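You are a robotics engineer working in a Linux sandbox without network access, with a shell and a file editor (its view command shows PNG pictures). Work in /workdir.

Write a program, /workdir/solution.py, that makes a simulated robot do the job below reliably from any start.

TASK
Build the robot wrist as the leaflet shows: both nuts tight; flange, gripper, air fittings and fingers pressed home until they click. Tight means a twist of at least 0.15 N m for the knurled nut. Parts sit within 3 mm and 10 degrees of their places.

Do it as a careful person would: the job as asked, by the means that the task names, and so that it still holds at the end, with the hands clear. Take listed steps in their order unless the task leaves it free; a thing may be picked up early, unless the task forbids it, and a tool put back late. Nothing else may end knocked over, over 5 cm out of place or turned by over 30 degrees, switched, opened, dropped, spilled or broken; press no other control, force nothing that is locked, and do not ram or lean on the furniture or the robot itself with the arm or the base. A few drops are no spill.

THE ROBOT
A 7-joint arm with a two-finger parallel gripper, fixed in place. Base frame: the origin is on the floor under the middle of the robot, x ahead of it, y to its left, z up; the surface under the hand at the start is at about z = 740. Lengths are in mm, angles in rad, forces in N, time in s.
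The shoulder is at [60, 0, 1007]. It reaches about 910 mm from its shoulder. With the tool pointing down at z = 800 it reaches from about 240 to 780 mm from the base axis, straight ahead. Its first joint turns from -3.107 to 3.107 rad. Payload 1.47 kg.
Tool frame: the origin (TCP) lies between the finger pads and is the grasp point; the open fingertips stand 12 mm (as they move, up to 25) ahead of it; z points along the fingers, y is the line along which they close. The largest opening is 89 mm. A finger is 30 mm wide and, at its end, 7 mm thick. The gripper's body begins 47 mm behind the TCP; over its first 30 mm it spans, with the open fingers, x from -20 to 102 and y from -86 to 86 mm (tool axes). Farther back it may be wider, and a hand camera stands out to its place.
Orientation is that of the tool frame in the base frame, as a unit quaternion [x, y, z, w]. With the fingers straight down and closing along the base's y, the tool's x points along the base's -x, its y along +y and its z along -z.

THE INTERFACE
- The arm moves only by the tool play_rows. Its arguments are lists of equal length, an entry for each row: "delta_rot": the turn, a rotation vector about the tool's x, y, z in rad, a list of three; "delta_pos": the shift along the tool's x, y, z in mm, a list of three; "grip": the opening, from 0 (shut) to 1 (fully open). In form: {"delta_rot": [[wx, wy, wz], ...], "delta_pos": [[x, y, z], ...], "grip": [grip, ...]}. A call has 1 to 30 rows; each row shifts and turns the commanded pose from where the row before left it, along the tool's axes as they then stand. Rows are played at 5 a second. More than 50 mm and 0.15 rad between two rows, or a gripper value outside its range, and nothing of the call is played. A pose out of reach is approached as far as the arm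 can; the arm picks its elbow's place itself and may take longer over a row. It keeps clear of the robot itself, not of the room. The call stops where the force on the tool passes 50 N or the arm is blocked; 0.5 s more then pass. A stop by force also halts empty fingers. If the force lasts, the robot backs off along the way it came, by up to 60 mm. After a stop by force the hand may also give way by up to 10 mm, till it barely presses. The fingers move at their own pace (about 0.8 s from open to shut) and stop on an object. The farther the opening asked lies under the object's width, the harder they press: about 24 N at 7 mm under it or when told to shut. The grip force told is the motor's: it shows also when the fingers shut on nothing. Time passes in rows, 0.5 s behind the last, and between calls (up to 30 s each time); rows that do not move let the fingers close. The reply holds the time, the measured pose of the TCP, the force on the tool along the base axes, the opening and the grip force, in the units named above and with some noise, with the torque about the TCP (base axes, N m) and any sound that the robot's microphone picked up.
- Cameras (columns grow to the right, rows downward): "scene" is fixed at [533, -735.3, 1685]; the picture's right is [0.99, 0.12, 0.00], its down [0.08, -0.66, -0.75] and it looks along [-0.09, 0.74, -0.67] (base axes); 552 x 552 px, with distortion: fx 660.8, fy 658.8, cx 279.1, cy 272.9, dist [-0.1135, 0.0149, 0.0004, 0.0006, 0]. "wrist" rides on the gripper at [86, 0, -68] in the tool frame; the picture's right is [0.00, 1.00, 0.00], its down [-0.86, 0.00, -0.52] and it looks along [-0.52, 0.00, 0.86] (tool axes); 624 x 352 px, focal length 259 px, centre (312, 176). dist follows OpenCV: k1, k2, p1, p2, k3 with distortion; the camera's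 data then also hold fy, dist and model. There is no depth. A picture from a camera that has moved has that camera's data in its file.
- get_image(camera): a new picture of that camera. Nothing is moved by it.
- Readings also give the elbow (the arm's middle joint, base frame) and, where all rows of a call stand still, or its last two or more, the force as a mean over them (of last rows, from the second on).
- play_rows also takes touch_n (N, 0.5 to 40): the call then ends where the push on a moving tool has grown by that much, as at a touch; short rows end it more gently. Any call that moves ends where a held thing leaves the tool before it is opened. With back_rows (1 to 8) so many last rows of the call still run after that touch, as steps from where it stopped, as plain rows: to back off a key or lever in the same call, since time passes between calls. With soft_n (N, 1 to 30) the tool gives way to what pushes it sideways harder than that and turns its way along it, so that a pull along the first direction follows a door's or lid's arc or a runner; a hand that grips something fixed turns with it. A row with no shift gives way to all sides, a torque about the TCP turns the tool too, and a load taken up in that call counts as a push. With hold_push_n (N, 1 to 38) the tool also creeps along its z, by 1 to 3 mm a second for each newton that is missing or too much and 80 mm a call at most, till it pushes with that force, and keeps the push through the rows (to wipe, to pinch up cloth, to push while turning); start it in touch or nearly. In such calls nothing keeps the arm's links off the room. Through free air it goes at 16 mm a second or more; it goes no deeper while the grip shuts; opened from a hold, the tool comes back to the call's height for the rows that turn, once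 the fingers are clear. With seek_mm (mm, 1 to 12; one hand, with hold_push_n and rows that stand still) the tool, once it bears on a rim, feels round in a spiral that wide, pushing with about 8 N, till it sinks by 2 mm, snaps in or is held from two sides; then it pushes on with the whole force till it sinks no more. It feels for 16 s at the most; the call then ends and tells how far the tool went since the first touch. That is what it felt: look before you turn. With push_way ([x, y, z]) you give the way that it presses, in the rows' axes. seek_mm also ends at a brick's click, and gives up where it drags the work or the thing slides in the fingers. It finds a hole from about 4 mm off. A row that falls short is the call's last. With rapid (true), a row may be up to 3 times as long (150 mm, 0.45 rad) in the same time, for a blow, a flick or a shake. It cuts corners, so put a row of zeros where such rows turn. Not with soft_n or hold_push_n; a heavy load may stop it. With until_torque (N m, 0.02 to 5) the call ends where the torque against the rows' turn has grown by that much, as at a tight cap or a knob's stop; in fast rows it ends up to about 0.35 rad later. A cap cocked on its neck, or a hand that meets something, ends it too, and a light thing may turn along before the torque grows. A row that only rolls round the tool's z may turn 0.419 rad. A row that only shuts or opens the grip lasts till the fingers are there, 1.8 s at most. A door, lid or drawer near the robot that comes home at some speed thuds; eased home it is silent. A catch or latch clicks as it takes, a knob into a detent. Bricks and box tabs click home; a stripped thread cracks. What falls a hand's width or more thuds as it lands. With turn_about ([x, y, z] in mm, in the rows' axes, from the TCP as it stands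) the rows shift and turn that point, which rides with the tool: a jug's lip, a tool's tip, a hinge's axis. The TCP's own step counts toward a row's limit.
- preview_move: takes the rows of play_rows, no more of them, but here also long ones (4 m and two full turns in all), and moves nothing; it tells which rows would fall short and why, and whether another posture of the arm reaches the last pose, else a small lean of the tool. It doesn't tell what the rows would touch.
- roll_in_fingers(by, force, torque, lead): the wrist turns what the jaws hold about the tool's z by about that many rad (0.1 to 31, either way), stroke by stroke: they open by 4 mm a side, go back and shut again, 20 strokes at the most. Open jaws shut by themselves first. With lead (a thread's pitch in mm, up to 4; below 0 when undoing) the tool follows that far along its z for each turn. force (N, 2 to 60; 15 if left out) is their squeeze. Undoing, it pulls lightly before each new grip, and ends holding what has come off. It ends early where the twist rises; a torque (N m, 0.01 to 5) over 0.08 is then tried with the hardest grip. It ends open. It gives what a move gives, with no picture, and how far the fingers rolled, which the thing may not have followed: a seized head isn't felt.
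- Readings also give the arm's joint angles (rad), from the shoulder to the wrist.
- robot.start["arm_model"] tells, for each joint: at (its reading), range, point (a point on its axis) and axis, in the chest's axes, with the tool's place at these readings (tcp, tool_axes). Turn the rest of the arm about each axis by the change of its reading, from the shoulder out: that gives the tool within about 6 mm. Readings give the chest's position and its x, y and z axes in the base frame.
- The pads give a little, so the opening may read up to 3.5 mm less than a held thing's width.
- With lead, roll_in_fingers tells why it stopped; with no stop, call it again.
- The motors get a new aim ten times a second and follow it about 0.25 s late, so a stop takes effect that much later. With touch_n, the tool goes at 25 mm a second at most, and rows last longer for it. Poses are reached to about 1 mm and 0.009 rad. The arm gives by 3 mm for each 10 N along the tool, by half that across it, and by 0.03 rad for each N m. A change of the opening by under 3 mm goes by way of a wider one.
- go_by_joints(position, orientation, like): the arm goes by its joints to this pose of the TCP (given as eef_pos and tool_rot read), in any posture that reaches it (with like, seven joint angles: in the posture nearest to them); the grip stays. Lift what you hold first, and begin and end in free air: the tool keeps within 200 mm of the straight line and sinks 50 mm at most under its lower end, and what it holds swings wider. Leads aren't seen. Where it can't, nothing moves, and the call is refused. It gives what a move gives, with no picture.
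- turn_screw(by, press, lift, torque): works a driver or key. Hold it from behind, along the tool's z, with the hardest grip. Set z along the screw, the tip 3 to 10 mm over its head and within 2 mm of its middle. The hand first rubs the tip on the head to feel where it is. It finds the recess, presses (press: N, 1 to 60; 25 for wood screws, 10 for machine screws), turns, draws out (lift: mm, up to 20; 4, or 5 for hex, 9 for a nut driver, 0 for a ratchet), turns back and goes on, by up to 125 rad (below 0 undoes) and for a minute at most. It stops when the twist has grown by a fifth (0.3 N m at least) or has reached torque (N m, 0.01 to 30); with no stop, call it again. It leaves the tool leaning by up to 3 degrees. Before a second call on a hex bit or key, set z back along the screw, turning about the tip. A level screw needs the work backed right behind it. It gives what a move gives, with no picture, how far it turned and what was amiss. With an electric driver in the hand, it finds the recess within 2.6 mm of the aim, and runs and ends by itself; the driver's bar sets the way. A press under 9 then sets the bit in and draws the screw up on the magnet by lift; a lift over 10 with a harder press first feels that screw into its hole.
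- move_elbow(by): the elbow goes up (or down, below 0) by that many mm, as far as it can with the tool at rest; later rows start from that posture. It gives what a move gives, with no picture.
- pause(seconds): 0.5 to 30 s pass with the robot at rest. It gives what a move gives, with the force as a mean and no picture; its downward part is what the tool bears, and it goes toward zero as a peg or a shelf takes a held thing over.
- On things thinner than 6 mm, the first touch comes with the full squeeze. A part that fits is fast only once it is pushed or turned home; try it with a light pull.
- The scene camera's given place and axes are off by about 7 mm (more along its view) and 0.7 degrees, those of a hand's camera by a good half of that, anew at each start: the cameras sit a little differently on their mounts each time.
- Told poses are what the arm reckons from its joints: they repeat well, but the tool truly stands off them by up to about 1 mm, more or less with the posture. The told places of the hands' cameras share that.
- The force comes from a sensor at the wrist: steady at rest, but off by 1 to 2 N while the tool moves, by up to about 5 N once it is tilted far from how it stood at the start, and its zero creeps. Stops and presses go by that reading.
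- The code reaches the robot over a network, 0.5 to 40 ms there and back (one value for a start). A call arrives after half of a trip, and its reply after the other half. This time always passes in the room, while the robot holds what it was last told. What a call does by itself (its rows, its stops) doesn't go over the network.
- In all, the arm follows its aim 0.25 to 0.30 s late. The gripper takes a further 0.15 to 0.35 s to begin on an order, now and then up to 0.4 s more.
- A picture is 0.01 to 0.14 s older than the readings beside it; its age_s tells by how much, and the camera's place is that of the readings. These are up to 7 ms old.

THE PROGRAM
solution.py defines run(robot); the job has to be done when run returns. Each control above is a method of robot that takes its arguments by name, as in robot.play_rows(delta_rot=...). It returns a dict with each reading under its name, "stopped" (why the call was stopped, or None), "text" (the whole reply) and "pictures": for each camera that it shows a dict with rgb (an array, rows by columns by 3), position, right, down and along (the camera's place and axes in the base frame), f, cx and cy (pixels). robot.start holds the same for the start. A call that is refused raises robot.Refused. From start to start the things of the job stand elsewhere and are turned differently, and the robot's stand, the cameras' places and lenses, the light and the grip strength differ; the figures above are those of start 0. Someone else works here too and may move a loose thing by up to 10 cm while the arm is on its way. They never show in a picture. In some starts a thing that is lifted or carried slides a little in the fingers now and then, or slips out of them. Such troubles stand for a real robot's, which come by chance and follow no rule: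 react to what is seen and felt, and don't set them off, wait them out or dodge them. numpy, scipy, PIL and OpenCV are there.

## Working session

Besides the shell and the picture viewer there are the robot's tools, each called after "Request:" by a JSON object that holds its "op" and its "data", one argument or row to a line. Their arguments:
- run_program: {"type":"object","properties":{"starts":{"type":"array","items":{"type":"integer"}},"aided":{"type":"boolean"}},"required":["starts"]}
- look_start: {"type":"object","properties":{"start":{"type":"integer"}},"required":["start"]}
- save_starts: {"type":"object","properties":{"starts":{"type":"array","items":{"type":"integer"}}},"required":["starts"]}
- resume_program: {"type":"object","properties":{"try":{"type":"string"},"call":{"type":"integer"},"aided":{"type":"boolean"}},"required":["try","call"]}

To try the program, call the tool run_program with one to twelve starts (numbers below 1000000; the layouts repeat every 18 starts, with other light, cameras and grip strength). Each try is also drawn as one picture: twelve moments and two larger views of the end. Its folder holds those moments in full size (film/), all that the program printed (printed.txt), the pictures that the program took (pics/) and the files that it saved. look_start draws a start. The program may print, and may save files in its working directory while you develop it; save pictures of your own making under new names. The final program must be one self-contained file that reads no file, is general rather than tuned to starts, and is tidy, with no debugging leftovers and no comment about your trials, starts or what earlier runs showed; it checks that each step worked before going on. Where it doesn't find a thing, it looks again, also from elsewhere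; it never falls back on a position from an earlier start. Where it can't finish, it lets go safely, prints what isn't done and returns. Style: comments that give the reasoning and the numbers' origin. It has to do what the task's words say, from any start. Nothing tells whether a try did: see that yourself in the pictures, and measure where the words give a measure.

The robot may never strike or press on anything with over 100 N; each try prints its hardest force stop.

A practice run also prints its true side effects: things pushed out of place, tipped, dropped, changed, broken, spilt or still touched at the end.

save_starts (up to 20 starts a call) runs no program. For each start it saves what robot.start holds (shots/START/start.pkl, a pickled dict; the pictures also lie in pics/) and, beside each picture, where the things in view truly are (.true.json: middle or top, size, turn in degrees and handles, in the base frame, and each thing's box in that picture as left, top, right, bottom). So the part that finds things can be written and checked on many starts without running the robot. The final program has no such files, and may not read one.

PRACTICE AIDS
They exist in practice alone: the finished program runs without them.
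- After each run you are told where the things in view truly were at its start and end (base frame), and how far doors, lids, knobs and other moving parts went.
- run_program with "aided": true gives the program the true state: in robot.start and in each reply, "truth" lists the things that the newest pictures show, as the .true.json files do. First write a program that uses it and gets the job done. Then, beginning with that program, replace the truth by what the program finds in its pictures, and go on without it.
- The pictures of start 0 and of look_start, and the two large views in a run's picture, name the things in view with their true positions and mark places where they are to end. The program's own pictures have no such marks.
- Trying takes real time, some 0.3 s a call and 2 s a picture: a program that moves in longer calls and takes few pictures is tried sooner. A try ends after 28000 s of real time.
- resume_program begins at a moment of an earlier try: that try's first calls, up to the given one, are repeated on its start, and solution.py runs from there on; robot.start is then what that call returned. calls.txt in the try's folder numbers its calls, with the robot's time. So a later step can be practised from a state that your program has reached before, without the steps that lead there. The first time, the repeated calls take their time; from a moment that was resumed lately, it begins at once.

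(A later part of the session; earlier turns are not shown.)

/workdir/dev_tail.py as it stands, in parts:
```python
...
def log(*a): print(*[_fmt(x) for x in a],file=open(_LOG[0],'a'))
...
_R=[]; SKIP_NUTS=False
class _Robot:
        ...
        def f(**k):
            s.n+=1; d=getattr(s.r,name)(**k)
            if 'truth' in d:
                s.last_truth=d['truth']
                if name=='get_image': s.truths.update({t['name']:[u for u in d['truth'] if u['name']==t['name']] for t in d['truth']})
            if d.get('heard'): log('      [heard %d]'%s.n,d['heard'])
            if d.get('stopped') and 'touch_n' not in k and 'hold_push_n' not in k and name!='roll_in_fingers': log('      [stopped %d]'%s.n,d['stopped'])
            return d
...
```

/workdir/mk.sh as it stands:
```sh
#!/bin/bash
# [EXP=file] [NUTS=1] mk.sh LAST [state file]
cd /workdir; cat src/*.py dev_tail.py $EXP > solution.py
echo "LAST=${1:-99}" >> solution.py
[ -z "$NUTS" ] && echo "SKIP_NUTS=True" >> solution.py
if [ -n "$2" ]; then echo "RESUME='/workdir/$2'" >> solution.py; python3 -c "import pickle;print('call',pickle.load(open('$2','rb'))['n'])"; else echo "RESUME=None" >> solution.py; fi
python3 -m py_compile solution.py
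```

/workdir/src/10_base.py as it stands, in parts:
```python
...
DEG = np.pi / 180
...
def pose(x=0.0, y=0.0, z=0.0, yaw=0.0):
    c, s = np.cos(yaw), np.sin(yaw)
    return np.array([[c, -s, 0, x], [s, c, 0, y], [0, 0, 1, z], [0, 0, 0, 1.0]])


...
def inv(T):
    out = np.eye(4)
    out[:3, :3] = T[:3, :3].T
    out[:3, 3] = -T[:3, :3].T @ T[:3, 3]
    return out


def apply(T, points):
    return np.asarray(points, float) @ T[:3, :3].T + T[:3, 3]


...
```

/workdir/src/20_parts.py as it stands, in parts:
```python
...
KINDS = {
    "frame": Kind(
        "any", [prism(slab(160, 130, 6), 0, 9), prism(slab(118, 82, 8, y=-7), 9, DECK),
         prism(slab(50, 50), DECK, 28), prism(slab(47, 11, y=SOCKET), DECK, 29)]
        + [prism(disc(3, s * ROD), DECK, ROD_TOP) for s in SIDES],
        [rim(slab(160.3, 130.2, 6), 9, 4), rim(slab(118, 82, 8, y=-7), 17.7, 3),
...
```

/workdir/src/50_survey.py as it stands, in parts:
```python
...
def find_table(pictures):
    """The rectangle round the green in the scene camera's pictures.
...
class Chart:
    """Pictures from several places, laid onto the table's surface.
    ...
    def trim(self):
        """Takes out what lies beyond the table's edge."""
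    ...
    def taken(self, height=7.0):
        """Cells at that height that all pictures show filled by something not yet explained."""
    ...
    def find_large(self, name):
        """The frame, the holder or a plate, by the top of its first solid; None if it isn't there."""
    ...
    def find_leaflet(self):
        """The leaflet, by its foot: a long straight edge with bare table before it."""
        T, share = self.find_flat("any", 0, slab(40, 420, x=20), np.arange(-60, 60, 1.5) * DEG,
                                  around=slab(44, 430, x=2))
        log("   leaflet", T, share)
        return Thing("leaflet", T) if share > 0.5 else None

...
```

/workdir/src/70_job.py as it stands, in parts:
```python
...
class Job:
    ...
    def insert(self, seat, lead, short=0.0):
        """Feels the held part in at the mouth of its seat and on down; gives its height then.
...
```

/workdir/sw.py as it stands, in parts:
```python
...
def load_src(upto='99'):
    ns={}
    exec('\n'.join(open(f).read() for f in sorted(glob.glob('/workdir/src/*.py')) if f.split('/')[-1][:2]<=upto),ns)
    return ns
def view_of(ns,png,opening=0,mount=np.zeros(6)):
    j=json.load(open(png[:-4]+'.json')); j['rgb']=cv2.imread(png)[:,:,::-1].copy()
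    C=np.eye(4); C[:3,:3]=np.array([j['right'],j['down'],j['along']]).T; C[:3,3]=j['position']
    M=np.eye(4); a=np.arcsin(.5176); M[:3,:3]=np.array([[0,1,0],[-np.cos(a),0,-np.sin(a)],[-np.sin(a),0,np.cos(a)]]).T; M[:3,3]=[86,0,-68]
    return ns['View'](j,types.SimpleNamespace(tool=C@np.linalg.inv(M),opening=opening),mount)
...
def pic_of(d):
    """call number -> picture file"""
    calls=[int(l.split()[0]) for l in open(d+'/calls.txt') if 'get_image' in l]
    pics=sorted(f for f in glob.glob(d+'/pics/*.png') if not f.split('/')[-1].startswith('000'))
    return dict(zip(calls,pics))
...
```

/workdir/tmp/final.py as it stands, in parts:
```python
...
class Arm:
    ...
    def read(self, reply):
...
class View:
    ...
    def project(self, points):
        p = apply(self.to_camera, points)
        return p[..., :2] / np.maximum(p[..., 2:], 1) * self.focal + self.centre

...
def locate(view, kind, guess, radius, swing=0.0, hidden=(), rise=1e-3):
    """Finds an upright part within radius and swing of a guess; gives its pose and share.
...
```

View /workdir/tmp/a.png

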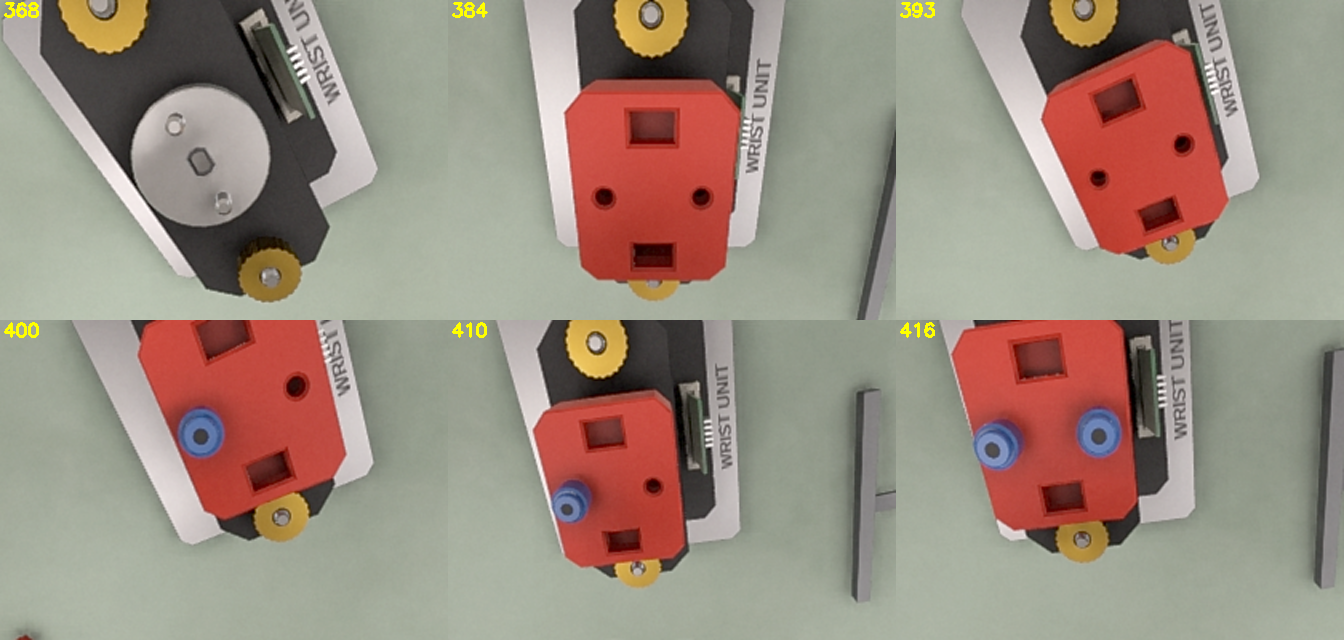

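```bash
cd /workdir && cat > tmp/e_txt.py <<'E'
ATTEMPTS=2
_old_press=Job.press
def _press(self,part):
    if part.name!='air fitting': return _old_press(self,part)
    r=self.arm.read
    def rd(reply):
        log('        R',_R[0].n,reply['text'].replace('\n',' | ')[:700]); return r(reply)
    self.arm.read=rd
    try: return _old_press(self,part)
    finally: self.arm.read=r
Job.press=_press
E
EXP=tmp/e_txt.py NUTS=1 ./mk.sh 16
```

```text
(no output)
```

Request:
{"op": "run_program", "data": {
  "starts": [118],
  "aided": true
}}

```text
start 118: the program ran to its end; ended at 1122 s after 424 calls; force stops 0; side effects: none; picture: runs/036_start118/film.png
truly, at the start (base frame, mm): wrist frame middle [613.0, 194.0, 796.0], turned 50.0 degrees; stepper motor middle [500.0, 244.0, 765.0], turned 36.0 degrees; driver board middle [443.0, 489.0, 765.0], turned -38.0 degrees; long spacer middle [479.0, 615.0, 759.0], turned 6.0 degrees; short spacer middle [592.0, 334.0, 752.0], turned -86.0 degrees; long spacer middle [400.0, 281.0, 759.0], turned 68.0 degrees; short spacer middle [150.0, 404.0, 752.0], turned 58.0 degrees; motor plate middle [687.0, -9.0, 755.0], turned -35.0 degrees; bearing plate middle [733.0, 56.0, 756.0], turned -35.0 degrees; shaft coupling middle [489.0, 346.0, 752.0], turned -27.0 degrees; output shaft middle [226.0, 487.0, 759.0], turned -43.0 degrees; ball bearing middle [494.0, 454.0, 763.0], turned -38.0 degrees; knurled nut middle [487.0, 89.0, 747.0], turned -139.0 degrees; knurled nut middle [772.0, -114.0, 747.0], turned 4.0 degrees; tool flange middle [606.0, -51.0, 749.0], turned 70.0 degrees; gripper body middle [356.0, 357.0, 755.0], turned -149.0 degrees
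truly, at the end (base frame, mm): wrist frame middle [613.0, 194.0, 796.0], turned 50.0 degrees; driver board middle [645.0, 167.0, 781.0], turned 50.0 degrees; long spacer middle [643.0, 229.0, 779.0], turned -138.0 degrees; motor plate middle [613.0, 193.0, 801.0], turned 51.0 degrees; bearing plate middle [613.0, 194.0, 832.0], turned 51.0 degrees; knurled nut middle [642.0, 229.0, 842.0], turned -132.0 degrees; gripper body middle [614.0, 194.0, 867.0], turned -127.0 degrees; gripper finger middle [378.0, 249.0, 761.0], turned -25.0 degrees; air fitting middle [604.0, 202.0, 887.0], turned 137.0 degrees; air fitting middle [626.0, 185.0, 885.0], turned -120.0 degrees; plate rest middle [710.0, 24.0, 746.0], turned -35.0 degrees; wrist leaflet middle [728.0, 490.0, 873.0], turned -39.0 degrees; wrist parts holder middle [426.0, 467.0, 752.0], turned -37.0 degrees
air fitting: the arm stopped on its way: it fell short
air fitting: the arm stopped on its way: it fell short
```

```bash
cd /workdir; awk '/STEP 13/{f=1} f' runs/036_start118/log.txt | grep -v -E "route|large|leaflet|settled" | cut -c1-520 | head -90
```

```text
STEP 13 tool flange call 309 t 929.00
   seen <-1.10 -0.11 -0.00 | 0.0 0.0 40.2> 0.95
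   grip: lean 0.00 -0.00 roll -45.00 gape 16.00 room 33.20
   gripped 39.70 25.90 [ 0.06  0.22 -0.09] <0.18 0.32 -0.17 | -0.1 -0.1 0.1>
   landing -0.28
   frame <-0.50 0.38 -0.00 | 0.0 0.0 -0.1> 0.93
      [heard 320] snap
   touch [0.33 0.51 0.2 ] [0.4 0.7 0. ]
   frame <0.41 0.11 -0.00 | 0.0 0.0 -0.2> 0.90
   fitted <0.01 -0.39 0.00 | 0.0 0.0 -0.3> 0.92 latched 1
   truth [[0.7, -0.4, 111.0, 0, 0]]
STEP 14 gripper body call 324 t 960.20
   seen <-0.78 0.34 -0.00 | 0.0 0.0 3.6> 0.80
   grip: lean 0.00 -0.00 roll 19.77 gape 16.00 room 27.18
   gripped 46.10 25.60 [-0.03  0.23  0.03] <0.23 0.24 -0.15 | -0.0 0.1 -0.2>
   landing -30.31
   frame <0.14 0.20 -0.00 | 0.0 0.0 0.4> 0.97
      [heard 335] snap
   touch [ 0.23 -0.17  0.4 ] [ 0.6  0.1 -1.7]
   frame <-0.29 -0.33 -0.00 | 0.0 0.0 -0.0> 1.00
   fitted <0.75 -0.76 -0.00 | 0.0 0.0 -0.3> 0.79 latched 2
   truth [[0.8, -0.2, 127.0, 180, 0]]
STEP 15 air fitting call 339 t 989.40
   seen <-0.58 0.51 -0.00 | 0.0 0.0 0.0> 0.72
   grip: lean 0.00 -0.00 roll 0.00 gape 16.00 room 50.00
   gripped 11.90 25.60 [ 0.18  0.13 -0.31] <0.00 0.45 -0.86 | -0.0 -0.0 0.2>
   landing -7.00
   frame <0.28 -0.01 -0.00 | 0.0 0.0 -0.3> 0.99
   touch [0.62 0.67 3.6 ] [-0.9 -0.7 -0.8]
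      [heard 351] snap
   push 8 {'seek_mm': 2.5} [-0.64  0.45  4.73] {'stopped': 'stopped in row 5: it sank and bears again, or is held from two sides; ', 'the tool went since the first touch': [-1.1, -1.1, -5.6], 'heard': 'snap'}
      now [ 0.2   0.33 -0.29]
   frame <-0.09 -0.11 -0.00 | 0.0 0.0 0.0> 1.00
   fitted <0.19 -0.23 0.00 | 0.0 0.0 0.0> 0.72 latched 3
   truth []
STEP 16 air fitting call 355 t 1022.10
   seen <0.04 -1.44 -0.00 | 0.0 0.0 0.0> 0.69
   grip: lean 0.00 -0.00 roll 0.00 gape 16.00 room 38.64
   gripped 11.60 25.70 [ 0.14  0.31 -0.02] <0.08 -0.09 -0.76 | -0.0 -0.0 -0.3>
   landing -24.19
   frame <-0.18 0.54 -0.00 | 0.0 0.0 0.1> 0.96
      [heard 366] snap
   touch [ 0.26 -0.67  0.1 ] [0.5 0.4 0.5]
      [heard 367] pop
   frame <0.13 -0.21 -0.00 | 0.0 0.0 0.0> 0.93
   fitted <-0.05 -0.68 0.00 | 0.0 0.0 0.0> 0.68 latched 3
        R 371 t: 1053.2 | eef_pos: [575.0, 139.9, 938.4] | tool_rot: [0.933, 0.361, 0.003, 0.0] | force: [0.5, 0.6, -0.2] | mean force: [0.32, 0.44, -0.29] | ft_torque: [-0.09, 0.06, -0.01] | opening: 88.7 | grasp_force: 0.1 | joint angles: [0.422, 0.236, -0.171, 1.834, 0.047, 1.07, -0.504] | elbow: [172.0, 39.9, 1279.9] | joints allow a turn about the tool's z of: [3.665, -2.618] | chest position: [0.0, -0.2, 1006.9] | chest axes: [[1.0, 0.0, 0.0], [0.0, 1.0, 0.0], [0.0, 0.0, 1.0]]
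        R 372 t: 1056.2 | eef_pos: [575.2, 140.0, 986.2] | tool_rot: [0.933, 0.361, 0.003, 0.0] | force: [0.4, 0.5, -0.2] | ft_torque: [-0.08, 0.04, -0.01] | opening: 0.0 | grasp_force: 21.3 | joint angles: [0.419, 0.201, -0.169, 1.742, 0.037, 1.196, -0.499] | elbow: [163.1, 36.0, 1284.1] | joints allow a turn about the tool's z of: [3.665, -2.618] | chest position: [0.0, -0.2, 1006.9] | chest axes: [[1.0, 0.0, 0.0], [0.0, 1.0, 0.0], [0.0, 0.0, 1.0]]
        R 373 t: 1057.3 | eef_pos: [624.4, 185.0, 986.2] | tool_rot: [0.907, 0.42, 0.001, 0.0] | force: [0.3, 0.5, -0.2] | ft_torque: [-0.08, 0.02, -0.01] | opening: 0.0 | grasp_force: 21.0 | joint angles: [0.312, 0.417, 0.007, 1.435, -0.003, 1.288, -0.548] | elbow: [218.9, 52.0, 1254.0] | chest position: [0.0, -0.2, 1006.9] | chest axes: [[1.0, 0.0, 0.0], [0.0, 1.0, 0.0], [0.0, 0.0, 1.0]]
        R 374 t: 1059.3 | eef_pos: [624.0, 184.7, 932.8] | tool_rot: [0.908, 0.42, -0.001, 0.0] | force: [0.1, 0.1, -0.4] | ft_torque: [-0.02, 0.01, -0.01] | opening: 0.0 | grasp_force: 21.7 | joint angles: [0.311, 0.445, 0.009, 1.548, -0.005, 1.15, -0.546] | elbow: [225.1, 52.9, 1249.0] | joints allow a turn about the tool's z of: [3.84, -2.618] | chest position: [0.0, -0.2, 1006.9] | chest axes: [[1.0, 0.0, 0.0], [0.0, 1.0, 0.0], [0.0, 0.0, 1.0]]
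        R 375 t: 1062.1 | eef_pos: [624.8, 184.5, 920.5] | tool_rot: [0.908, 0.42, -0.001, 0.0] | force: [0.3, 0.7, 1.0] | ft_torque: [-0.11, 0.05, 0.01] | opening: 0.0 | grasp_force: 19.8 | joint angles: [0.309, 0.457, 0.009, 1.564, -0.005, 1.122, -0.546] | elbow: [228.0, 54.1, 1246.9] | joints allow a turn about the tool's z of: [3.84, -2.618] | chest position: [0.0, -0.2, 1006.9] | chest axes: [[1.0, 0.0, 0.0], [0.0, 1.0, 0.0], [0.0, 0.0, 1.0]] | stopped in row 12: the force on the tool changed by as much as was
        R 376 t: 1063.7 | eef_pos: [627.2, 184.6, 919.8] | tool_rot: [0.908, 0.419, 0.006, 0.002] | force: [0.3, -1.2, 12.3] | mean force: [-0.16, -0.69, 9.29] | ft_torque: [-0.12, 0.11, 0.01] | opening: 0.0 | grasp_force: 20.1 | joint angles: [0.309, 0.457, 0.009, 1.569, -0.007, 1.105, -0.546] | elbow: [228.0, 54.1, 1246.9] | joints allow a turn about the tool's z of: [3.84, -2.967] | chest position: [-0.2, -0.3, 1006.9] | chest axes: [[1.0, 0.0, 0.0003], [0.0, 1.0, 0.0001], [-0.0003, -0.0001, 1.0]]
   push 12 {} [-0.16 -0.69  9.29] {}
      [heard 377] pop
        R 377 t: 1065.3 | eef_pos: [630.3, 183.7, 919.0] | tool_rot: [0.908, 0.419, 0.011, 0.004] | force: [-1.2, -2.8, 24.0] | mean force: [-1.29, -2.48, 21.01] | ft_torque: [-0.18, 0.13, 0.01] | opening: 0.0 | grasp_force: 19.8 | joint angles: [0.307, 0.459, 0.009, 1.571, -0.009, 1.089, -0.545] | elbow: [229.0, 54.0, 1245.9] | joints allow a turn about the tool's z of: [4.014, -2.967] | chest position: [-0.5, -0.4, 1006.9] | chest axes: [[1.0, 0.0, 0.0006], [0.0, 1.0, 0.0002], [-0.0006, -0.0002, 1.0]] | heard: po
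   push 25 {} [-1.29 -2.48 21.01] {'heard': 'pop'}
   pressed [ 6.41 -1.01 -1.41] 2
        R 378 t: 1066.2 | eef_pos: [627.8, 184.0, 919.8] | tool_rot: [0.908, 0.418, 0.008, 0.001] | force: [0.3, -0.8, 10.9] | ft_torque: [-0.07, 0.05, 0.0] | opening: 0.0 | grasp_force: 20.2 | joint angles: [0.305, 0.456, 0.01, 1.573, -0.007, 1.1, -0.545] | elbow: [227.9, 53.0, 1246.9] | joints allow a turn about the tool's z of: [3.84, -2.967] | chest position: [-0.2, -0.3, 1006.9] | chest axes: [[1.0, 0.0, 0.0002], [0.0, 1.0, 0.0001], [-0.0002, -0.0001, 1.0]]
        R 379 t: 1067.2 | eef_pos: [627.9, 184.2, 922.1] | tool_rot: [0.907, 0.422, 0.005, 0.005] | force: [0.3, 0.5, -0.4] | ft_torque: [-0.07, 0.03, -0.02] | opening: 0.0 | grasp_force: 20.7 | joint angles: [0.307, 0.456, 0.01, 1.564, -0.016, 1.11, -0.548] | elbow: [227.9, 53.8, 1247.0] | joints allow a turn about the tool's z of: [3.84, -2.618] | chest position: [0.0, -0.2, 1006.9] | chest axes: [[1.0, 0.0, 0.0], [0.0, 1.0, 0.0], [0.0, 0.0, 1.0]]
TROUBLE air fitting the arm stopped on its way: it fell short <627.90 184.20 922.10 | 162.7 75.7 0.9> 1067.20
STOCK missing ['air fitting'] strays [] moved [] least 1.00 cpu 43
        R 416 t: 1105.7 | eef_pos: [234.7, 583.4, 961.9] | tool_rot: [0.862, 0.36, 0.33, -0.138] | force: [0.4, 0.1, -0.5] | mean force: [0.23, 0.31, -0.27] | ft_torque: [0.06, 0.03, -0.01] | opening: 0.0 | grasp_force: 21.1 | joint angles: [1.803, 0.19, -0.508, 2.089, -0.843, 0.351, 1.267] | elbow: [62.0, 104.2, 1285.9] | joints allow a turn about the tool's z of: [2.967, -4.363] | chest position: [0.0, -0.2, 1006.9] | chest axes: [[1.0, 0.0, 0.0], [0.0, 1.0, 0.0], [0.0, 0.0, 1.0]]
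        R 417 t: 1108.1 | eef_pos: [234.6, 583.6, 990.4] | tool_rot: [0.909, 0.38, 0.16, -0.07] | force: [0.4, 0.6, -0.2] | ft_torque: [-0.06, 0.05, -0.03] | opening: 0.0 | grasp_force: 20.3 | joint angles: [1.606, 0.248, -0.304, 1.782, -0.133, 0.82, 0.606] | elbow: [72.1, 120.9, 1278.9] | joints allow a turn about the tool's z of: [2.967, -3.665] | chest position: [0.0, -0.2, 1006.9] | chest axes: [[1.0, 0.0, 0.0], [0.0, 1.0, 0.0], [0.0, 0.0, 1.0]]
        R 418 t: 1111.1 | eef_pos: [623.7, 185.5, 986.3] | tool_rot: [0.906, 0.423, 0.0, 0.001] | force: [0.3, 0.3, -0.2] | ft_torque: [-0.04, 0.03, -0.02] | opening: 0.0 | grasp_force: 21.0 | joint angles: [0.311, 0.415, 0.01, 1.438, -0.005, 1.286, -0.552] | elbow: [218.0, 51.2, 1254.0] | chest position: [0.0, -0.2, 1006.9] | chest axes: [[1.0, 0.0, 0.0], [0.0, 1.0, 0.0], [0.0, 0.0, 1.0]]
        R 419 t: 1113.9 | eef_pos: [623.7, 184.2, 932.2] | tool_rot: [0.907, 0.422, 0.0, 0.001] | force: [0.4, 0.2, -0.4] | ft_torque: [-0.03, 0.06, -0.02] | opening: 0.0 | grasp_force: 21.6 | joint angles: [0.305, 0.442, 0.012, 1.553, -0.007, 1.145, -0.552] | elbow: [223.9, 53.0, 1249.0] | joints allow a turn about the tool's z of: [3.84, -2.618] | chest position: [0.0, -0.2, 1006.9] | chest axes: [[1.0, 0.0, 0.0], [0.0, 1.0, 0.0], [0.0, 0.0, 1.0]]
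        R 420 t: 1116.9 | eef_pos: [625.1, 184.0, 920.6] | tool_rot: [0.906, 0.423, 0.0, 0.001] | force: [0.0, 0.5, 0.6] | ft_torque: [-0.1, 0.04, -0.01] | opening: 0.0 | grasp_force: 21.1 | joint angles: [0.304, 0.456, 0.014, 1.567, -0.009, 1.119, -0.552] | elbow: [227.9, 52.9, 1247.0] | joints allow a turn about the tool's z of: [3.84, -2.618] | chest position: [0.0, -0.2, 1006.9] | chest axes: [[1.0, 0.0, 0.0], [0.0, 1.0, 0.0], [0.0, 0.0, 1.0]] | stopped in row 12: the force on the tool changed by as much as was
        R 421 t: 1118.4 | eef_pos: [628.2, 183.5, 919.5] | tool_rot: [0.907, 0.422, 0.007, 0.002] | force: [-0.4, -0.9, 12.0] | mean force: [-0.3, -0.58, 9.13] | ft_torque: [-0.12, 0.08, 0.0] | opening: 0.0 | grasp_force: 20.6 | joint angles: [0.304, 0.457, 0.012, 1.569, -0.009, 1.101, -0.552] | elbow: [227.9, 52.9, 1247.0] | joints allow a turn about the tool's z of: [3.84, -2.967] | chest position: [-0.3, -0.3, 1006.9] | chest axes: [[1.0, 0.0, 0.0003], [0.0, 1.0, 0.0001], [-0.0003, -0.0001, 1.0]]
   push 12 {} [-0.3  -0.58  9.13] {}
        R 422 t: 1120.0 | eef_pos: [630.3, 183.5, 919.0] | tool_rot: [0.907, 0.421, 0.012, 0.004] | force: [-1.7, -2.7, 24.0] | mean force: [-1.58, -2.54, 21.09] | ft_torque: [-0.2, 0.07, 0.0] | opening: 0.0 | grasp_force: 20.3 | joint angles: [0.304, 0.457, 0.012, 1.576, -0.012, 1.084, -0.55] | elbow: [227.9, 52.9, 1247.0] | joints allow a turn about the tool's z of: [3.84, -2.967] | chest position: [-0.5, -0.4, 1006.9] | chest axes: [[1.0, 0.0, 0.0006], [0.0, 1.0, 0.0002], [-0.0006, -0.0002, 1.0]]
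   push 25 {} [-1.58 -2.54 21.09] {}
   pressed [ 6.33 -0.96 -1.41] 2
        R 423 t: 1121.0 | eef_pos: [628.4, 183.9, 919.6] | tool_rot: [0.907, 0.421, 0.009, 0.002] | force: [0.2, -1.2, 10.0] | ft_torque: [-0.1, 0.09, 0.0] | opening: 0.0 | grasp_force: 20.5 | joint angles: [0.302, 0.454, 0.016, 1.578, -0.009, 1.093, -0.55] | elbow: [227.0, 53.0, 1247.0] | joints allow a turn about the tool's z of: [3.84, -2.967] | chest position: [-0.2, -0.3, 1006.9] | chest axes: [[1.0, 0.0, 0.0002], [0.0, 1.0, 0.0001], [-0.0002, -0.0001, 1.0]]
        R 424 t: 1121.9 | eef_pos: [626.8, 183.9, 922.1] | tool_rot: [0.907, 0.421, 0.004, 0.0] | force: [0.4, 0.3, -0.4] | ft_torque: [-0.05, 0.06, -0.02] | opening: 0.0 | grasp_force: 21.5 | joint angles: [0.3, 0.456, 0.017, 1.566, -0.007, 1.114, -0.552] | elbow: [228.2, 52.9, 1247.1] | joints allow a turn about the tool's z of: [3.84, -2.618] | chest position: [0.0, -0.2, 1006.9] | chest axes: [[1.0, 0.0, 0.0], [0.0, 1.0, 0.0], [0.0, 0.0, 1.0]]
TROUBLE air fitting the arm stopped on its way: it fell short <626.80 183.90 922.10 | 163.3 75.8 0.7> 1121.90
FAILED Traceback (most recent call last):
  File "solution.py", line 2196, in run
    job.step(*STEPS[k])
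    ~~~~~~~~^^^^^^^^^^^
  File "solution.py", line 2074, in step
    self.persist(name, self.add, name, *place)
    ~~~~~~~~~~~~^^^^^^^^^^^^^^^^^^^^^^^^^^^^^^
  File "solution.py", line 2071, in persist
    raise Trouble(f"the {name} could not be fitted")
<run_path>.Trouble: the air fitting could not be fitted
```

```bash
cd /workdir && grep -l "pop" runs/*/log.txt | tr '\n' ' '; echo; grep -c "snap" runs/*/log.txt | awk -F: '{s+=$2} END {print s" snaps"}'; for f in $(grep -l "pop" runs/*/log.txt | grep -v 036_); do echo == $f; grep -B4 -A5 "heard.*pop" $f | cut -c1-170 | head -24; done | head -70; echo; grep -h -A1 -E "push (14|12|25) " runs/0[123]*/log.txt | grep -E "push (14|12|25)" | cut -c1-90 | sort | awk '{k=$2; n[k]++; if($0~/snap/) s[k]++} END {for(k in n) print k,n[k],s[k]}'
```

```text
runs/032_start44/log.txt runs/036_start118/log.txt 
205 snaps
== runs/032_start44/log.txt
   landing 2.37
      route 18 [ 70  70  70  70 134 192]
   frame <-0.63 -0.02 -0.00 | 0.0 0.0 -0.1> 0.98
   touch [-0.24  0.44 25.  ] [ 1.1 -1.2  2.6]
      [heard 640] pop, pop
   push 8 {'seek_mm': 2.5} [ 1.17 -0.98  8.43] {'the tool went since the first touch': [-2.1, 2.0, -3.0], 'heard': 'pop, pop'}
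      now [-0.5   2.31 20.8 ]
   touch [ 0.51  0.34 21.4 ] [ 1.  -0.9  3.2]
   touch [-0.    0.58 21.5 ] [ 1.  -1.2  3.2]
TROUBLE gripper finger it stops 21 mm over its seat <538.70 323.50 945.70 | -174.8 -42.3 -0.2> 1315.40
      route 8 [231 208 156]
--
   push 14 {} [-0.1  -1.86 10.09] {}
   frame <0.56 -0.06 -0.00 | 0.0 0.0 0.0> 1.00
   fitted <-0.39 0.04 0.00 | 0.0 0.0 -3.3> 0.71 latched 3
   push 12 {} [ 0.96 -1.52  8.97] {}
      [heard 1005] pop
   push 25 {} [ 2.25 -0.65 20.7 ] {'heard': 'pop'}
   pressed [ 5.25  3.56 -1.01] 2
TROUBLE gripper finger the arm stopped on its way: it fell short <542.30 325.00 942.90 | -172.9 -48.7 -1.1> 2012.10
   leaflet <626.57 497.39 740.00 | 0.0 0.0 47.5> 0.85
   large frame <521.78 313.00 740.00 | -0.0 -0.0 -144.5> 0.99
   settled <522.77 313.27 740.00 | 0.0 0.0 36.5> 0.90

12 8 
14 5 4
25 7 
```

```bash
cd /workdir && cat tsurvey.py | head -40; sed -n 1,60p lib.py | cut -c1-160 | head -40; cat tmp/tb.py | head -30
```

```text
import sys,time,os
from sw import *
ns={}; exec('\n'.join(open(f).read() for f in sorted(glob.glob('/workdir/src/*.py'))+['dev_tail.py']),ns); globals().update(ns)
ns['_LOG'][0]='tmp/ts.log'; open('tmp/ts.log','w')
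ims=[]
for d in sys.argv[1:]:
    n=int(d.split('start')[1].strip('/'))
    st=pickle.load(open(sorted(glob.glob(d+'/state*.pkl'))[-1],'rb'))
    job=Job(types.SimpleNamespace(start=st['reply'])); job.mount=st['job']['mount'][1]; job.table=Table(**st['job']['table'][1]); job.sweeps=1
    job.views=[view_of(ns,f,0,job.mount) for f in sorted(glob.glob(d+'/pics/*_wrist.png'))[1:12]]
    t0=time.time(); job.take_stock(); dt=time.time()-t0
    T=truth(n%18); out=[]
    for f in job.loose:
        e=[np.hypot(*(f.pose[:2,3]-t['centre'][:2])) for t in T if t['name']==f.name]
        if e and min(e)>6.5 and f.name not in('air fitting','gripper finger'): out.append('%s off %.0f'%(f.name,min(e)))
    print(n,'%.0fs'%dt,'miss',job.miss,out,'strays',[s.name for s in job.strays],'least %.2f'%min(getattr(t,'share',1) for t in job.loose))
    ims.append(cv2.resize(job.chart_im,(380,630)))
ims+=[ims[0]*0]*(-len(ims)%5 if len(ims)>5 else 0); cv2.imwrite('tmp/a.png',np.vstack([np.hstack(ims[i:i+5]) for i in range(0,min(len(ims),10),5)]))
import numpy as np, cv2, json, pickle, time
from scipy.spatial.transform import Rotation as Rot
np.set_printoptions(precision=2,suppress=True,linewidth=200)
def down(yaw):
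    # tool pointing down; yaw = direction of the tool's x in the base frame
    c,s=np.cos(yaw),np.sin(yaw)
    x=np.array([c,s,0]);z=np.array([0,0,-1.]);return np.c_[x,np.cross(z,x),z]
CAMR=np.array([[0,1,0],[-0.8553,0,-0.5182],[-0.5182,0,0.8553]]).T
CAMP=np.array([86.,0,-68])
class Arm:
    def __init__(s,robot):
        s.r=robot; s.take(robot.start); s.g=min(1,robot.start['opening']/89); s.n=0
    def take(s,d):
        s.d=d; s.p=np.array(d['eef_pos'],float); s.R=Rot.from_quat(d['tool_rot']).as_matrix(); return d
    def rows(s,p,R,g=None,step=45,rs=0.14,n=None):
        R=s.R if R is None else R
        dp=np.array(p,float)-s.p; rv=Rot.from_matrix(s.R.T@R).as_rotvec()
        n=n or max(1,int(np.ceil(max(np.linalg.norm(dp)/step,np.linalg.norm(rv)/rs))))
        dr=[];ds=[]
        for i in range(n):
            Ri=s.R@Rot.from_rotvec(rv*i/n).as_matrix()
            dr.append((rv/n).tolist()); ds.append((Ri.T@dp/n).tolist())
        return dr,ds
    def go(s,p,R=None,g=None,step=45,rs=0.14,still=0,n=None,**kw):
        if g is not None: s.g=g
        dr,ds=s.rows(p,R,g,step,rs,n)
        dr+=[[0,0,0]]*still; ds+=[[0,0,0]]*still
        for i in range(0,len(dr),30):
            d=s.take(s.r.play_rows(delta_rot=dr[i:i+30],delta_pos=ds[i:i+30],grip=[s.g]*len(dr[i:i+30]),**kw))
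            if d['stopped']: break
        return d
    def pic(s,cam='wrist'):
        d=s.r.get_image(camera=cam); return d

class Kin:
    def __init__(s,start):
        m=start['arm_model']; s.q0=np.array(m['at']); s.lim=np.array(m['range'])
        ch=np.array(start['chest position'])
        s.pt=np.array(m['point'])+ch; s.ax=np.array(m['axis']); s.ax/=np.linalg.norm(s.ax,axis=1)[:,None]
        s.tcp=np.array(m['tcp'])+ch; s.R0=np.array(m['tool_axes']).T
import glob,sys,time,pickle
exec('\n'.join(open(f).read() for f in sorted(glob.glob('/workdir/src/*.py')))+open('dev_tail.py').read())
_LOG[0]='tmp/tp.log'; ims=[]
for f in sorted(glob.glob('runs/*/exam*.pkl')):
    d=pickle.load(open(f,'rb')); views=[]
    if d['name']!='driver board' or 'others' not in d: continue
    for v in d['views']:
        w=View.__new__(View); vars(w).update(v); views.append(w)
        r,g,b=cv2.split(np.log(cv2.GaussianBlur(w.rgb.astype(np.float32),(0,0),0.6)+25)); w.tones=cv2.merge([(r+g+b)/3,3*(g-(r+b)/2),r-b])
    try: share,th=find_stray(d['name'],views,d['spot'][:3,3],25,d['others'])
    except Exception as e: print(f,e); continue
    if share<.2: continue
    B=th.pose@(th.kind.stance if th.kind.fall else np.eye(4))
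    print(f,KINDS[th.name].stances.index(th.kind),'%.2f'%share,[(t['centre'][2]-TABLE,t['tilt']) for t in d['truth']])
    for v in views[:3]:
        w=lambda P:np.mean(sample(v.tones,v.project(apply(B,P)))[:,2])
        print('    ',np.array([w([(x,-.8,z) for x in range(-14,15)]) for z in (3,5,7,9,33,35,37,39)]),'green %.2f'%w([(x,-.8,z) for x in (-15,-13,13,15) for z in (18,21,24)]),apply(inv(B),v.camera[:3,3]))
        im=draw_thing(v,th); cv2.putText(im,f.split('start')[1].replace('exam','')[:-4],(2,12),0,.4,(0,255,255)); ims.append(im)
ims+=[ims[0]*0]*(-len(ims)%12); cv2.imwrite('tmp/a.png',np.vstack([np.hstack(ims[i:i+12]) for i in range(0,len(ims),12)]))
```

```bash
cd /workdir; ls -l --time-style=full-iso runs/036_start118/ | awk '{print $7,$9}' | cut -c1-8,19- | tr '\n' ' '; echo; for d in runs/035_*; do stat -c '%y' $d/calls.txt $d/solution.py| cut -c12-19 | tr '\n' ' '; echo -n "| "; done; echo; stat -c '%y' solution.py; cat sw.py | head -30; sed -n 1,75p src/40_vision.py
```

```text
  00:00:00 calls.txt 02:14:26 chart1.png 02:58:44 chart2.png 03:00:25 film 00:00:00 film.png 02:59:45 log.txt 02:58:39 pics 02:59:45 printed.txt 02:57:06 shown.png 02:12:48 solution.py 02:12:49 state00.pkl 02:15:35 state01.pkl 02:16:24 state02.pkl 02:17:27 state03.pkl 02:18:14 state04.pkl 02:19:22 state05.pkl 02:20:05 state06.pkl 02:22:11 state07.pkl 02:22:52 state08.pkl 02:23:56 state09.pkl 02:26:17 state10.pkl 02:27:32 state11.pkl 02:44:06 state12.pkl 02:53:11 state13.pkl 02:54:09 state14.pkl 02:55:06 state15.pkl 02:56:10 state16.pkl 
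00:00:00 00:59:04 | 00:00:00 00:59:29 | 00:00:00 00:58:23 | 00:00:00 00:58:23 | 00:00:00 00:58:24 | 00:00:00 00:59:03 | 00:00:00 00:58:22 | 00:00:00 00:59:37 | 00:00:00 00:59:04 | 00:00:00 00:58:54 | 00:00:00 00:59:41 | 00:00:00 00:59:37 | 
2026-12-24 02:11:51.628998223 +0000
import glob,json,pickle,cv2,numpy as np,types
def load_src(upto='99'):
    ns={}
    exec('\n'.join(open(f).read() for f in sorted(glob.glob('/workdir/src/*.py')) if f.split('/')[-1][:2]<=upto),ns)
    return ns
def view_of(ns,png,opening=0,mount=np.zeros(6)):
    j=json.load(open(png[:-4]+'.json')); j['rgb']=cv2.imread(png)[:,:,::-1].copy()
    C=np.eye(4); C[:3,:3]=np.array([j['right'],j['down'],j['along']]).T; C[:3,3]=j['position']
    M=np.eye(4); a=np.arcsin(.5176); M[:3,:3]=np.array([[0,1,0],[-np.cos(a),0,-np.sin(a)],[-np.sin(a),0,np.cos(a)]]).T; M[:3,3]=[86,0,-68]
    return ns['View'](j,types.SimpleNamespace(tool=C@np.linalg.inv(M),opening=opening),mount)
def sweep(ns,n):
    d=f'runs/016_start{n}' if 0<n<9 else f'runs/017_start{n}'
    return [view_of(ns,f) for f in sorted(glob.glob(d+'/pics/*_wrist.png'))[1:10]]
def truth(n):
    out={}
    L=[]
    for m in (n,n+18):
        for f in glob.glob(f'shots/{m}/pics/*.true.json'): L+=json.load(open(f))['things']
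    for f in glob.glob(f'runs/017_start{n}/sweep.pkl'):
        for v in pickle.load(open(f,'rb'))['views']: L+=v['truth']
    for t in L: out[t['name'],round(t['centre'][0]),round(t['centre'][1])]=t
    return list(out.values())
def pic_of(d):
    """call number -> picture file"""
    calls=[int(l.split()[0]) for l in open(d+'/calls.txt') if 'get_image' in l]
    pics=sorted(f for f in glob.glob(d+'/pics/*.png') if not f.split('/')[-1].startswith('000'))
    return dict(zip(calls,pics))
def rectify(ns,view,T,z,half,size=300):
    g=(np.arange(size)+.5)/size*2*half-half
    P=np.dstack([*np.meshgrid(g,-g),np.full((size,size),z)])
# ------------------------------------------------------------------------------ seeing

class View:
    """A picture of the wrist camera, and the hand as it stood then."""

    def __init__(self, picture, arm, mount):
        self.rgb = np.asarray(picture["rgb"])
        self.focal = picture["f"]
        self.centre = np.array([picture["cx"], picture["cy"]], float)
        axes = np.array([picture["right"], picture["down"], picture["along"]], float).T
        self.told = turn(Rotation.from_matrix(axes).as_rotvec())
        self.told[:3, 3] = picture["position"]
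        self.tool, self.opening = arm.tool.copy(), arm.opening
        self.remount(mount)
        # Brightness, greenness and warmth, all as logarithms so that shade changes little.
        # Bare metal can be as bright as the green table, so greenness counts threefold.
        r, g, b = cv2.split(np.log(cv2.GaussianBlur(self.rgb.astype(np.float32), (0, 0), 0.6) + 25))
        self.tones = cv2.merge([(r + g + b) / 3, 3 * (g - (r + b) / 2), r - b])

    def remount(self, mount):
        """Sets the camera's true pose from its shift and turn against the told one."""
        self.camera = self.told @ pose(*mount[:3]) @ turn(mount[3:])
        self.to_camera = inv(self.camera)

    def project(self, points):
        p = apply(self.to_camera, points)
        return p[..., :2] / np.maximum(p[..., 2:], 1) * self.focal + self.centre

    def paint(self, solids, grow=0):
        """A mask of the pixels that the convex solids cover."""
        mask = np.zeros(self.rgb.shape[:2], np.uint8)
        for solid in solids:
            hull = cv2.convexHull(np.clip(self.project(solid), -2000, 2000).astype(np.float32))
            cv2.fillConvexPoly(mask, np.round(hull * 16).astype(np.int32), 1, shift=4)
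        return cv2.dilate(mask, np.ones((2 * grow + 1,) * 2, np.uint8)) if grow else mask

    def own_fingers(self):
        """The hand's fingers as solids: 7 mm thick at the end, wider toward their links."""
        tip, gap = tip_length(self.opening), self.opening / 2
        section = [(gap, tip), (gap + 8, tip), (gap + 19, tip - 45), (gap, tip - 62)]
        links = [(gap, tip - 44), (gap + 45, tip - 50), (gap + 45, -60), (gap - 5, -60)]
        return [apply(self.tool, [(x, s * y, z) for x in (-15.5, 15.5) for y, z in piece])
                for s in SIDES for piece in (section, links)]

    def cover(self, solids=(), fingers=True):
        """A mask of what can't be seen: behind the solids and along the picture's border."""
        mask = self.paint(list(solids) + (self.own_fingers() if fingers else []), grow=3)
        mask[:3] = mask[-3:] = mask[:, :3] = mask[:, -3:] = 1
        return mask

    def normals(self, edges, T):
        """Where edge samples of a thing in pose T lie in the picture, and their normals."""
        at = self.project(apply(T, edges[:, :3]))
        way = self.project(apply(T, edges[:, :3] + 0.1 * edges[:, 3:])) - at
        way /= np.linalg.norm(way, axis=1, keepdims=True) + 1e-9
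        return at, np.c_[way[:, 1], -way[:, 0]]

    def edges(self, kind, T):
        """The samples of a part's edges that this view can show."""
        if kind.outline is None:
            return kind.rims
        solid = kind.solids[kind.outline]
        order = cv2.convexHull(self.project(apply(T, solid)).astype(np.float32), returnPoints=False)
        silhouette = along_loop(solid[order[:, 0]], max(1.5, np.ptp(solid[:, 0]) / 40))
        return np.vstack([kind.rims, silhouette])

    def nearest_edges(self, at, normals, reach):
        """Offset (px) and strength of the strongest step near each sample, along its normal."""
        steps = np.arange(-reach - 1, reach + 1.01, 0.5)
        across = at[:, None] + normals[:, None] * steps[:, None]
        sideways = np.c_[-normals[:, 1], normals[:, 0]][:, None]
        profile = sum(sample(self.tones, across + k * sideways) for k in (-1, 0, 1)) / 3
        slope = np.linalg.norm(profile[:, 2:] - profile[:, :-2], axis=2)
        steps = steps[1:-1]
        best = np.argmax((slope * np.exp(-0.5 * (steps / reach) ** 2))[:, 1:-1], 1) + 1
```

```bash
cd /workdir && cat > tmp/t116.py <<'E'
import sys; sys.path.insert(0,'.')
from sw import *
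ns={}; exec('\n'.join(open(f).read() for f in sorted(glob.glob('/workdir/src/*.py'))+['dev_tail.py']),ns); globals().update(ns)
ns['_LOG'][0]='/dev/stdout'
def scene(f):
    j=json.load(open(f[:-4]+'.json')); j['rgb']=cv2.imread(f)[:,:,::-1].copy(); return j
d='runs/035_start116'
S=[scene(f) for f in sorted(glob.glob(d+'/pics/*scene.png'))[1:]]
for k in (1,2,len(S)):
    t=find_table(S[:k]); print(k,ns['_fmt'](t.front),t.depth,t.length)
t=find_table(S[:1])
views=[view_of(ns,f) for f in sorted(glob.glob(d+'/pics/*_wrist.png'))[1:12]]
chart=Chart(views,t).trim()
print(chart.find_leaflet()); print(chart.find_large('frame'))
r, g, b = cv2.split(np.log(cv2.GaussianBlur(np.float32(S[0]["rgb"]), (0, 0), 1) + 12))
gr=(g - (r + b) / 2) * (g > np.maximum(r, b)) * (g > 4)
green = cv2.morphologyEx(np.uint8(gr > 0.06), cv2.MORPH_OPEN, np.ones((7, 7)))
_, labels, stats, _ = cv2.connectedComponentsWithStats(green); print(stats,[np.median(gr[labels==k]) for k in range(len(stats))])
a=S[0]['rgb'][:,:,::-1].copy(); a[green>0]=a[green>0]//2+np.uint8([100,0,100])
c=np.dstack([60*chart.top+150*chart.taken()]*3).astype(np.uint8); c=cv2.resize(c,(int(c.shape[1]*552/c.shape[0]),552))
w=np.vstack([cv2.resize(v.rgb[:,:,::-1],(326,184)) for v in (views[0],views[1],views[-1])])
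cv2.imwrite('tmp/a.png',np.hstack([a,c,w]))
E
python3 tmp/t116.py 2>&1 | cut -c1-200 | grep -v "^ *\[.*e[+-]\|kind=\|^       \[" | head -30
```

```text
   leaflet <631.45 494.78 740.00 | 0.0 0.0 47.3> 0.88
   large frame <-32.87 740.77 740.00 | 0.0 0.0 42.8> 1.00
1 <-7.39 466.14 740.00 | 0.0 0.0 42.8> 690.5453491210938 1946.521240234375
2 <-7.51 466.02 740.00 | 0.0 0.0 42.8> 690.7152709960938 1946.521240234375
8 <-7.51 466.02 740.00 | 0.0 0.0 42.8> 690.7152709960938 1946.521240234375
Thing(name='leaflet', pose=array([[  0.68,  -0.74,   0.  , 631.45],
Thing(name='frame', pose=array([[  0.73,  -0.68,   0.  , -32.87],
       ...,
[[     0      0    552    552 197488]
 [   222     27     52     19    600]
 [   158    127    394    425 106031]
 [   526    290     26     39    508]
 [   373    401      9      9     77]] [np.float32(0.0), np.float32(0.099984646), np.float32(0.10220051), np.float32(0.108021975), np.float32(0.098771095)]
```

View /workdir/tmp/a.png

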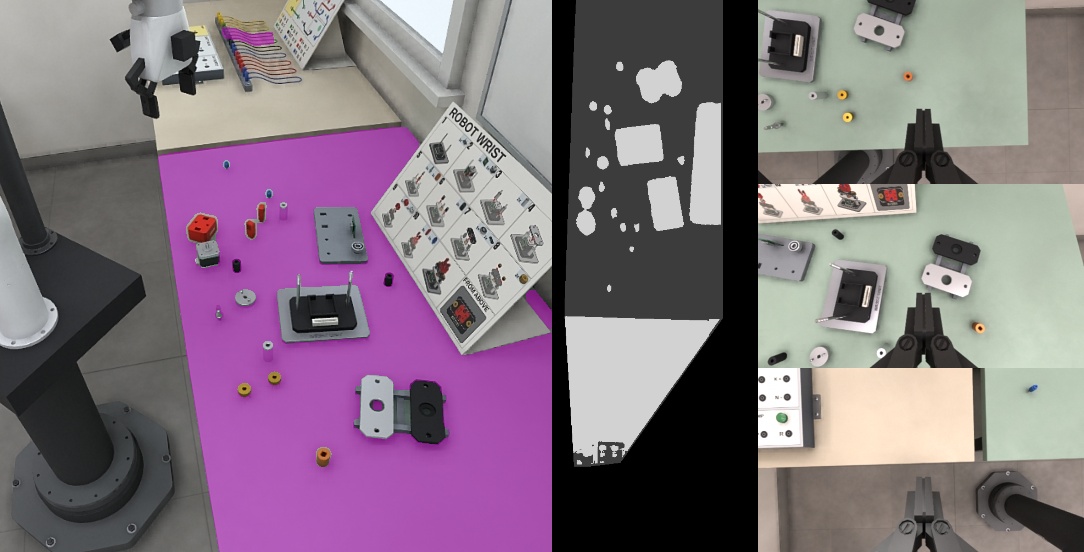

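```bash
cd /workdir && cat > tmp/tsz.py <<'E'
import sys; sys.path.insert(0,'.')
from sw import *
ns=load_src('50'); globals().update(ns)
def scene(f):
    j=json.load(open(f[:-4]+'.json')); j['rgb']=cv2.imread(f)[:,:,::-1].copy(); return j
files={}
for f in sorted(glob.glob('shots/*/pics/*scene.png'))+sorted(glob.glob('runs/*/pics/000_scene.png')):
    n=int(f.split('/')[1].split('start')[-1]); files[n]=f
for L in range(18):
    out=[]
    for n in sorted(files):
        if n%18==L:
            t=find_table([scene(files[n])]); out.append('%d:%.0fx%.0f'%(n,t.depth,t.length))
    print(L,' '.join(out))
E
python3 tmp/tsz.py
```

```text
0 0:727x1208 18:704x1193 36:720x1245 108:716x1219
1 1:711x1211 19:713x1208 37:726x1221 109:688x1203
2 2:711x1122 20:716x1211 38:713x1219 110:707x1129
3 3:714x1210 21:712x1246 39:722x1225 111:703x1207
4 4:712x1197 22:705x1209 40:707x1209 112:703x1197
5 5:707x1203 23:717x1224 41:704x1221 113:747x1258
6 6:707x1208 24:707x1196 42:704x1206 114:705x1204
7 7:705x1205 25:704x1197 43:705x1197 115:727x1207
8 8:700x1203 26:711x1215 44:710x1177 116:691x1946
9 9:716x1224 27:702x1203 45:694x1193 117:740x1246
10 10:710x1207 28:704x1180 46:731x1231 100:700x1202 118:705x1206
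11 11:698x1199 29:708x1202 101:718x1243 119:710x1201
12 12:715x1223 30:710x1210 102:708x1207 120:709x1213
13 13:704x1200 31:697x1208 103:754x1267 121:739x1206
14 14:713x1219 32:694x1192 104:716x1217 122:708x1222
15 15:715x1218 33:714x1212 105:698x1236 123:693x1182
16 16:719x1221 34:706x1211 52:700x1199 70:717x1183 106:701x1199
17 17:718x1221 35:714x1212 107:710x1214
```

```bash
cd /workdir && python3 - <<'E'
import cv2,numpy as np,glob,sys
sys.path.insert(0,'.')
from sw import *
P=pic_of('runs/036_start118')
ks=[k for k in sorted(P) if 340<k<375]; print([(k,P[k][-14:]) for k in ks])
for f in sorted(glob.glob('runs/036_start118/pics/*.true.json'))[-22:]:
    T=json.load(open(f))['things']
    print(f[-20:],[(t['name'][-4:],t['centre'],t['yaw'],t['tilt']) for t in T if t['name'] in('air fitting','gripper body','tool flange') and t['centre'][2]>800])
E
grep -h -A1 "STEP 16" runs/03[0-2]*/log.txt | head -0; for f in runs/0[23]*/log.txt; do awk '/STEP 16/{f=1} /STEP 17/{f=0} f&&/landing/{printf "%s ",$2}' $f; done
```

```text
[(343, '/391_wrist.png'), (348, '/396_wrist.png'), (355, '/403_wrist.png'), (359, '/407_wrist.png'), (364, '/413_wrist.png'), (370, '/419_wrist.png')]
15.50 14.58 15.14 13.58 13.66 13.10 12.33 15.56 15.08 12.44 14.47 12.29 12.47 11.52 11.00 0.53 15.76 -95.63 -54.28 -14.97 -23.43 5.04 -17.50 9.34 -0.87 -45.53 9.71 3.56 -25.07 -24.19 
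```

```bash
cd /workdir && cat > tmp/t118.py <<'E'
import sys; sys.path.insert(0,'.')
from sw import *
ns={}; exec('\n'.join(open(f).read() for f in sorted(glob.glob('/workdir/src/*.py'))+['dev_tail.py']),ns); globals().update(ns)
d='runs/036_start118'
st=pickle.load(open(d+'/state16.pkl','rb')); mount=st['job']['mount'][1]; F=st['job']['frame'][3]; F0=F
P=pic_of(d); ims=[]
for k in [355,364,370]+[k for k in sorted(P) if k>380][3:7]:
    v=view_of(ns,P[k],89 if k in(355,370) else 12 if k==364 else 0,mount)
    B,s=locate(v,KINDS['gripper body'],F@pose(0,0,112),3,8*DEG)
    out=[k,'body',ns['_fmt'](inv(F)@B),'%.2f'%s]
    for y in (14,-14):
        T,s=locate(v,KINDS['air fitting'],B@pose(0,y,23),2,0); out+=[ns['_fmt'](inv(B)@T)[:20],'%.2f'%s]
    print(*out)
    if k<380:
        c=v.project(apply(F,[0,0,146])); s=5
        im=cv2.warpAffine(v.rgb[:,:,::-1],np.array([[s,0,250-s*c[0]],[0,s,180-s*c[1]]]),(500,360),flags=cv2.INTER_CUBIC); ims.append((255*(im/255.)**.7).astype(np.uint8))
cv2.imwrite('tmp/a.png',np.hstack(ims))
E
python3 tmp/t118.py; sed -n 364,370p runs/036_start118/calls.txt
```

```text
355 body <0.03 0.00 112.00 | 0.0 0.0 -1.2> 0.59 <0.04 13.78 23.00 |  0.74 <3.00 -14.90 23.00 | 0.29
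364 body <0.37 -0.82 112.00 | 0.0 0.0 -1.5> 0.81 <-0.46 14.81 23.00 | 0.81 <1.36 -17.22 23.00 | 0.44
370 body <0.13 -0.72 112.00 | 0.0 0.0 -0.7> 0.63 <-0.08 15.15 23.00 | 0.75 <-0.17 -13.63 23.00  0.66
391 body <0.82 -1.17 112.00 | 0.0 0.0 1.2> 0.78 <-0.17 15.71 23.00 | 0.62 <-0.27 -12.63 23.00  0.56
394 body <0.14 -0.92 112.00 | 0.0 0.0 0.9> 0.82 <1.44 14.85 23.00 |  0.84 <0.73 -13.68 23.00 | 0.79
397 body <1.57 0.05 112.00 | 0.0 0.0 0.7> 0.74 <-2.38 15.07 23.00 | 0.00 <-0.93 -14.85 23.00  0.78
400 body <0.21 0.67 112.00 | 0.0 0.0 1.2> 0.80 <1.12 11.76 23.00 |  0.78 <0.42 -14.98 23.00 | 0.68
364 1040.7 s get_image
365 1042.9 s play_rows
366 1048.1 s play_rows
367 1049.2 s play_rows
368 1050.2 s play_rows
369 1052.2 s play_rows
370 1052.2 s get_image
```

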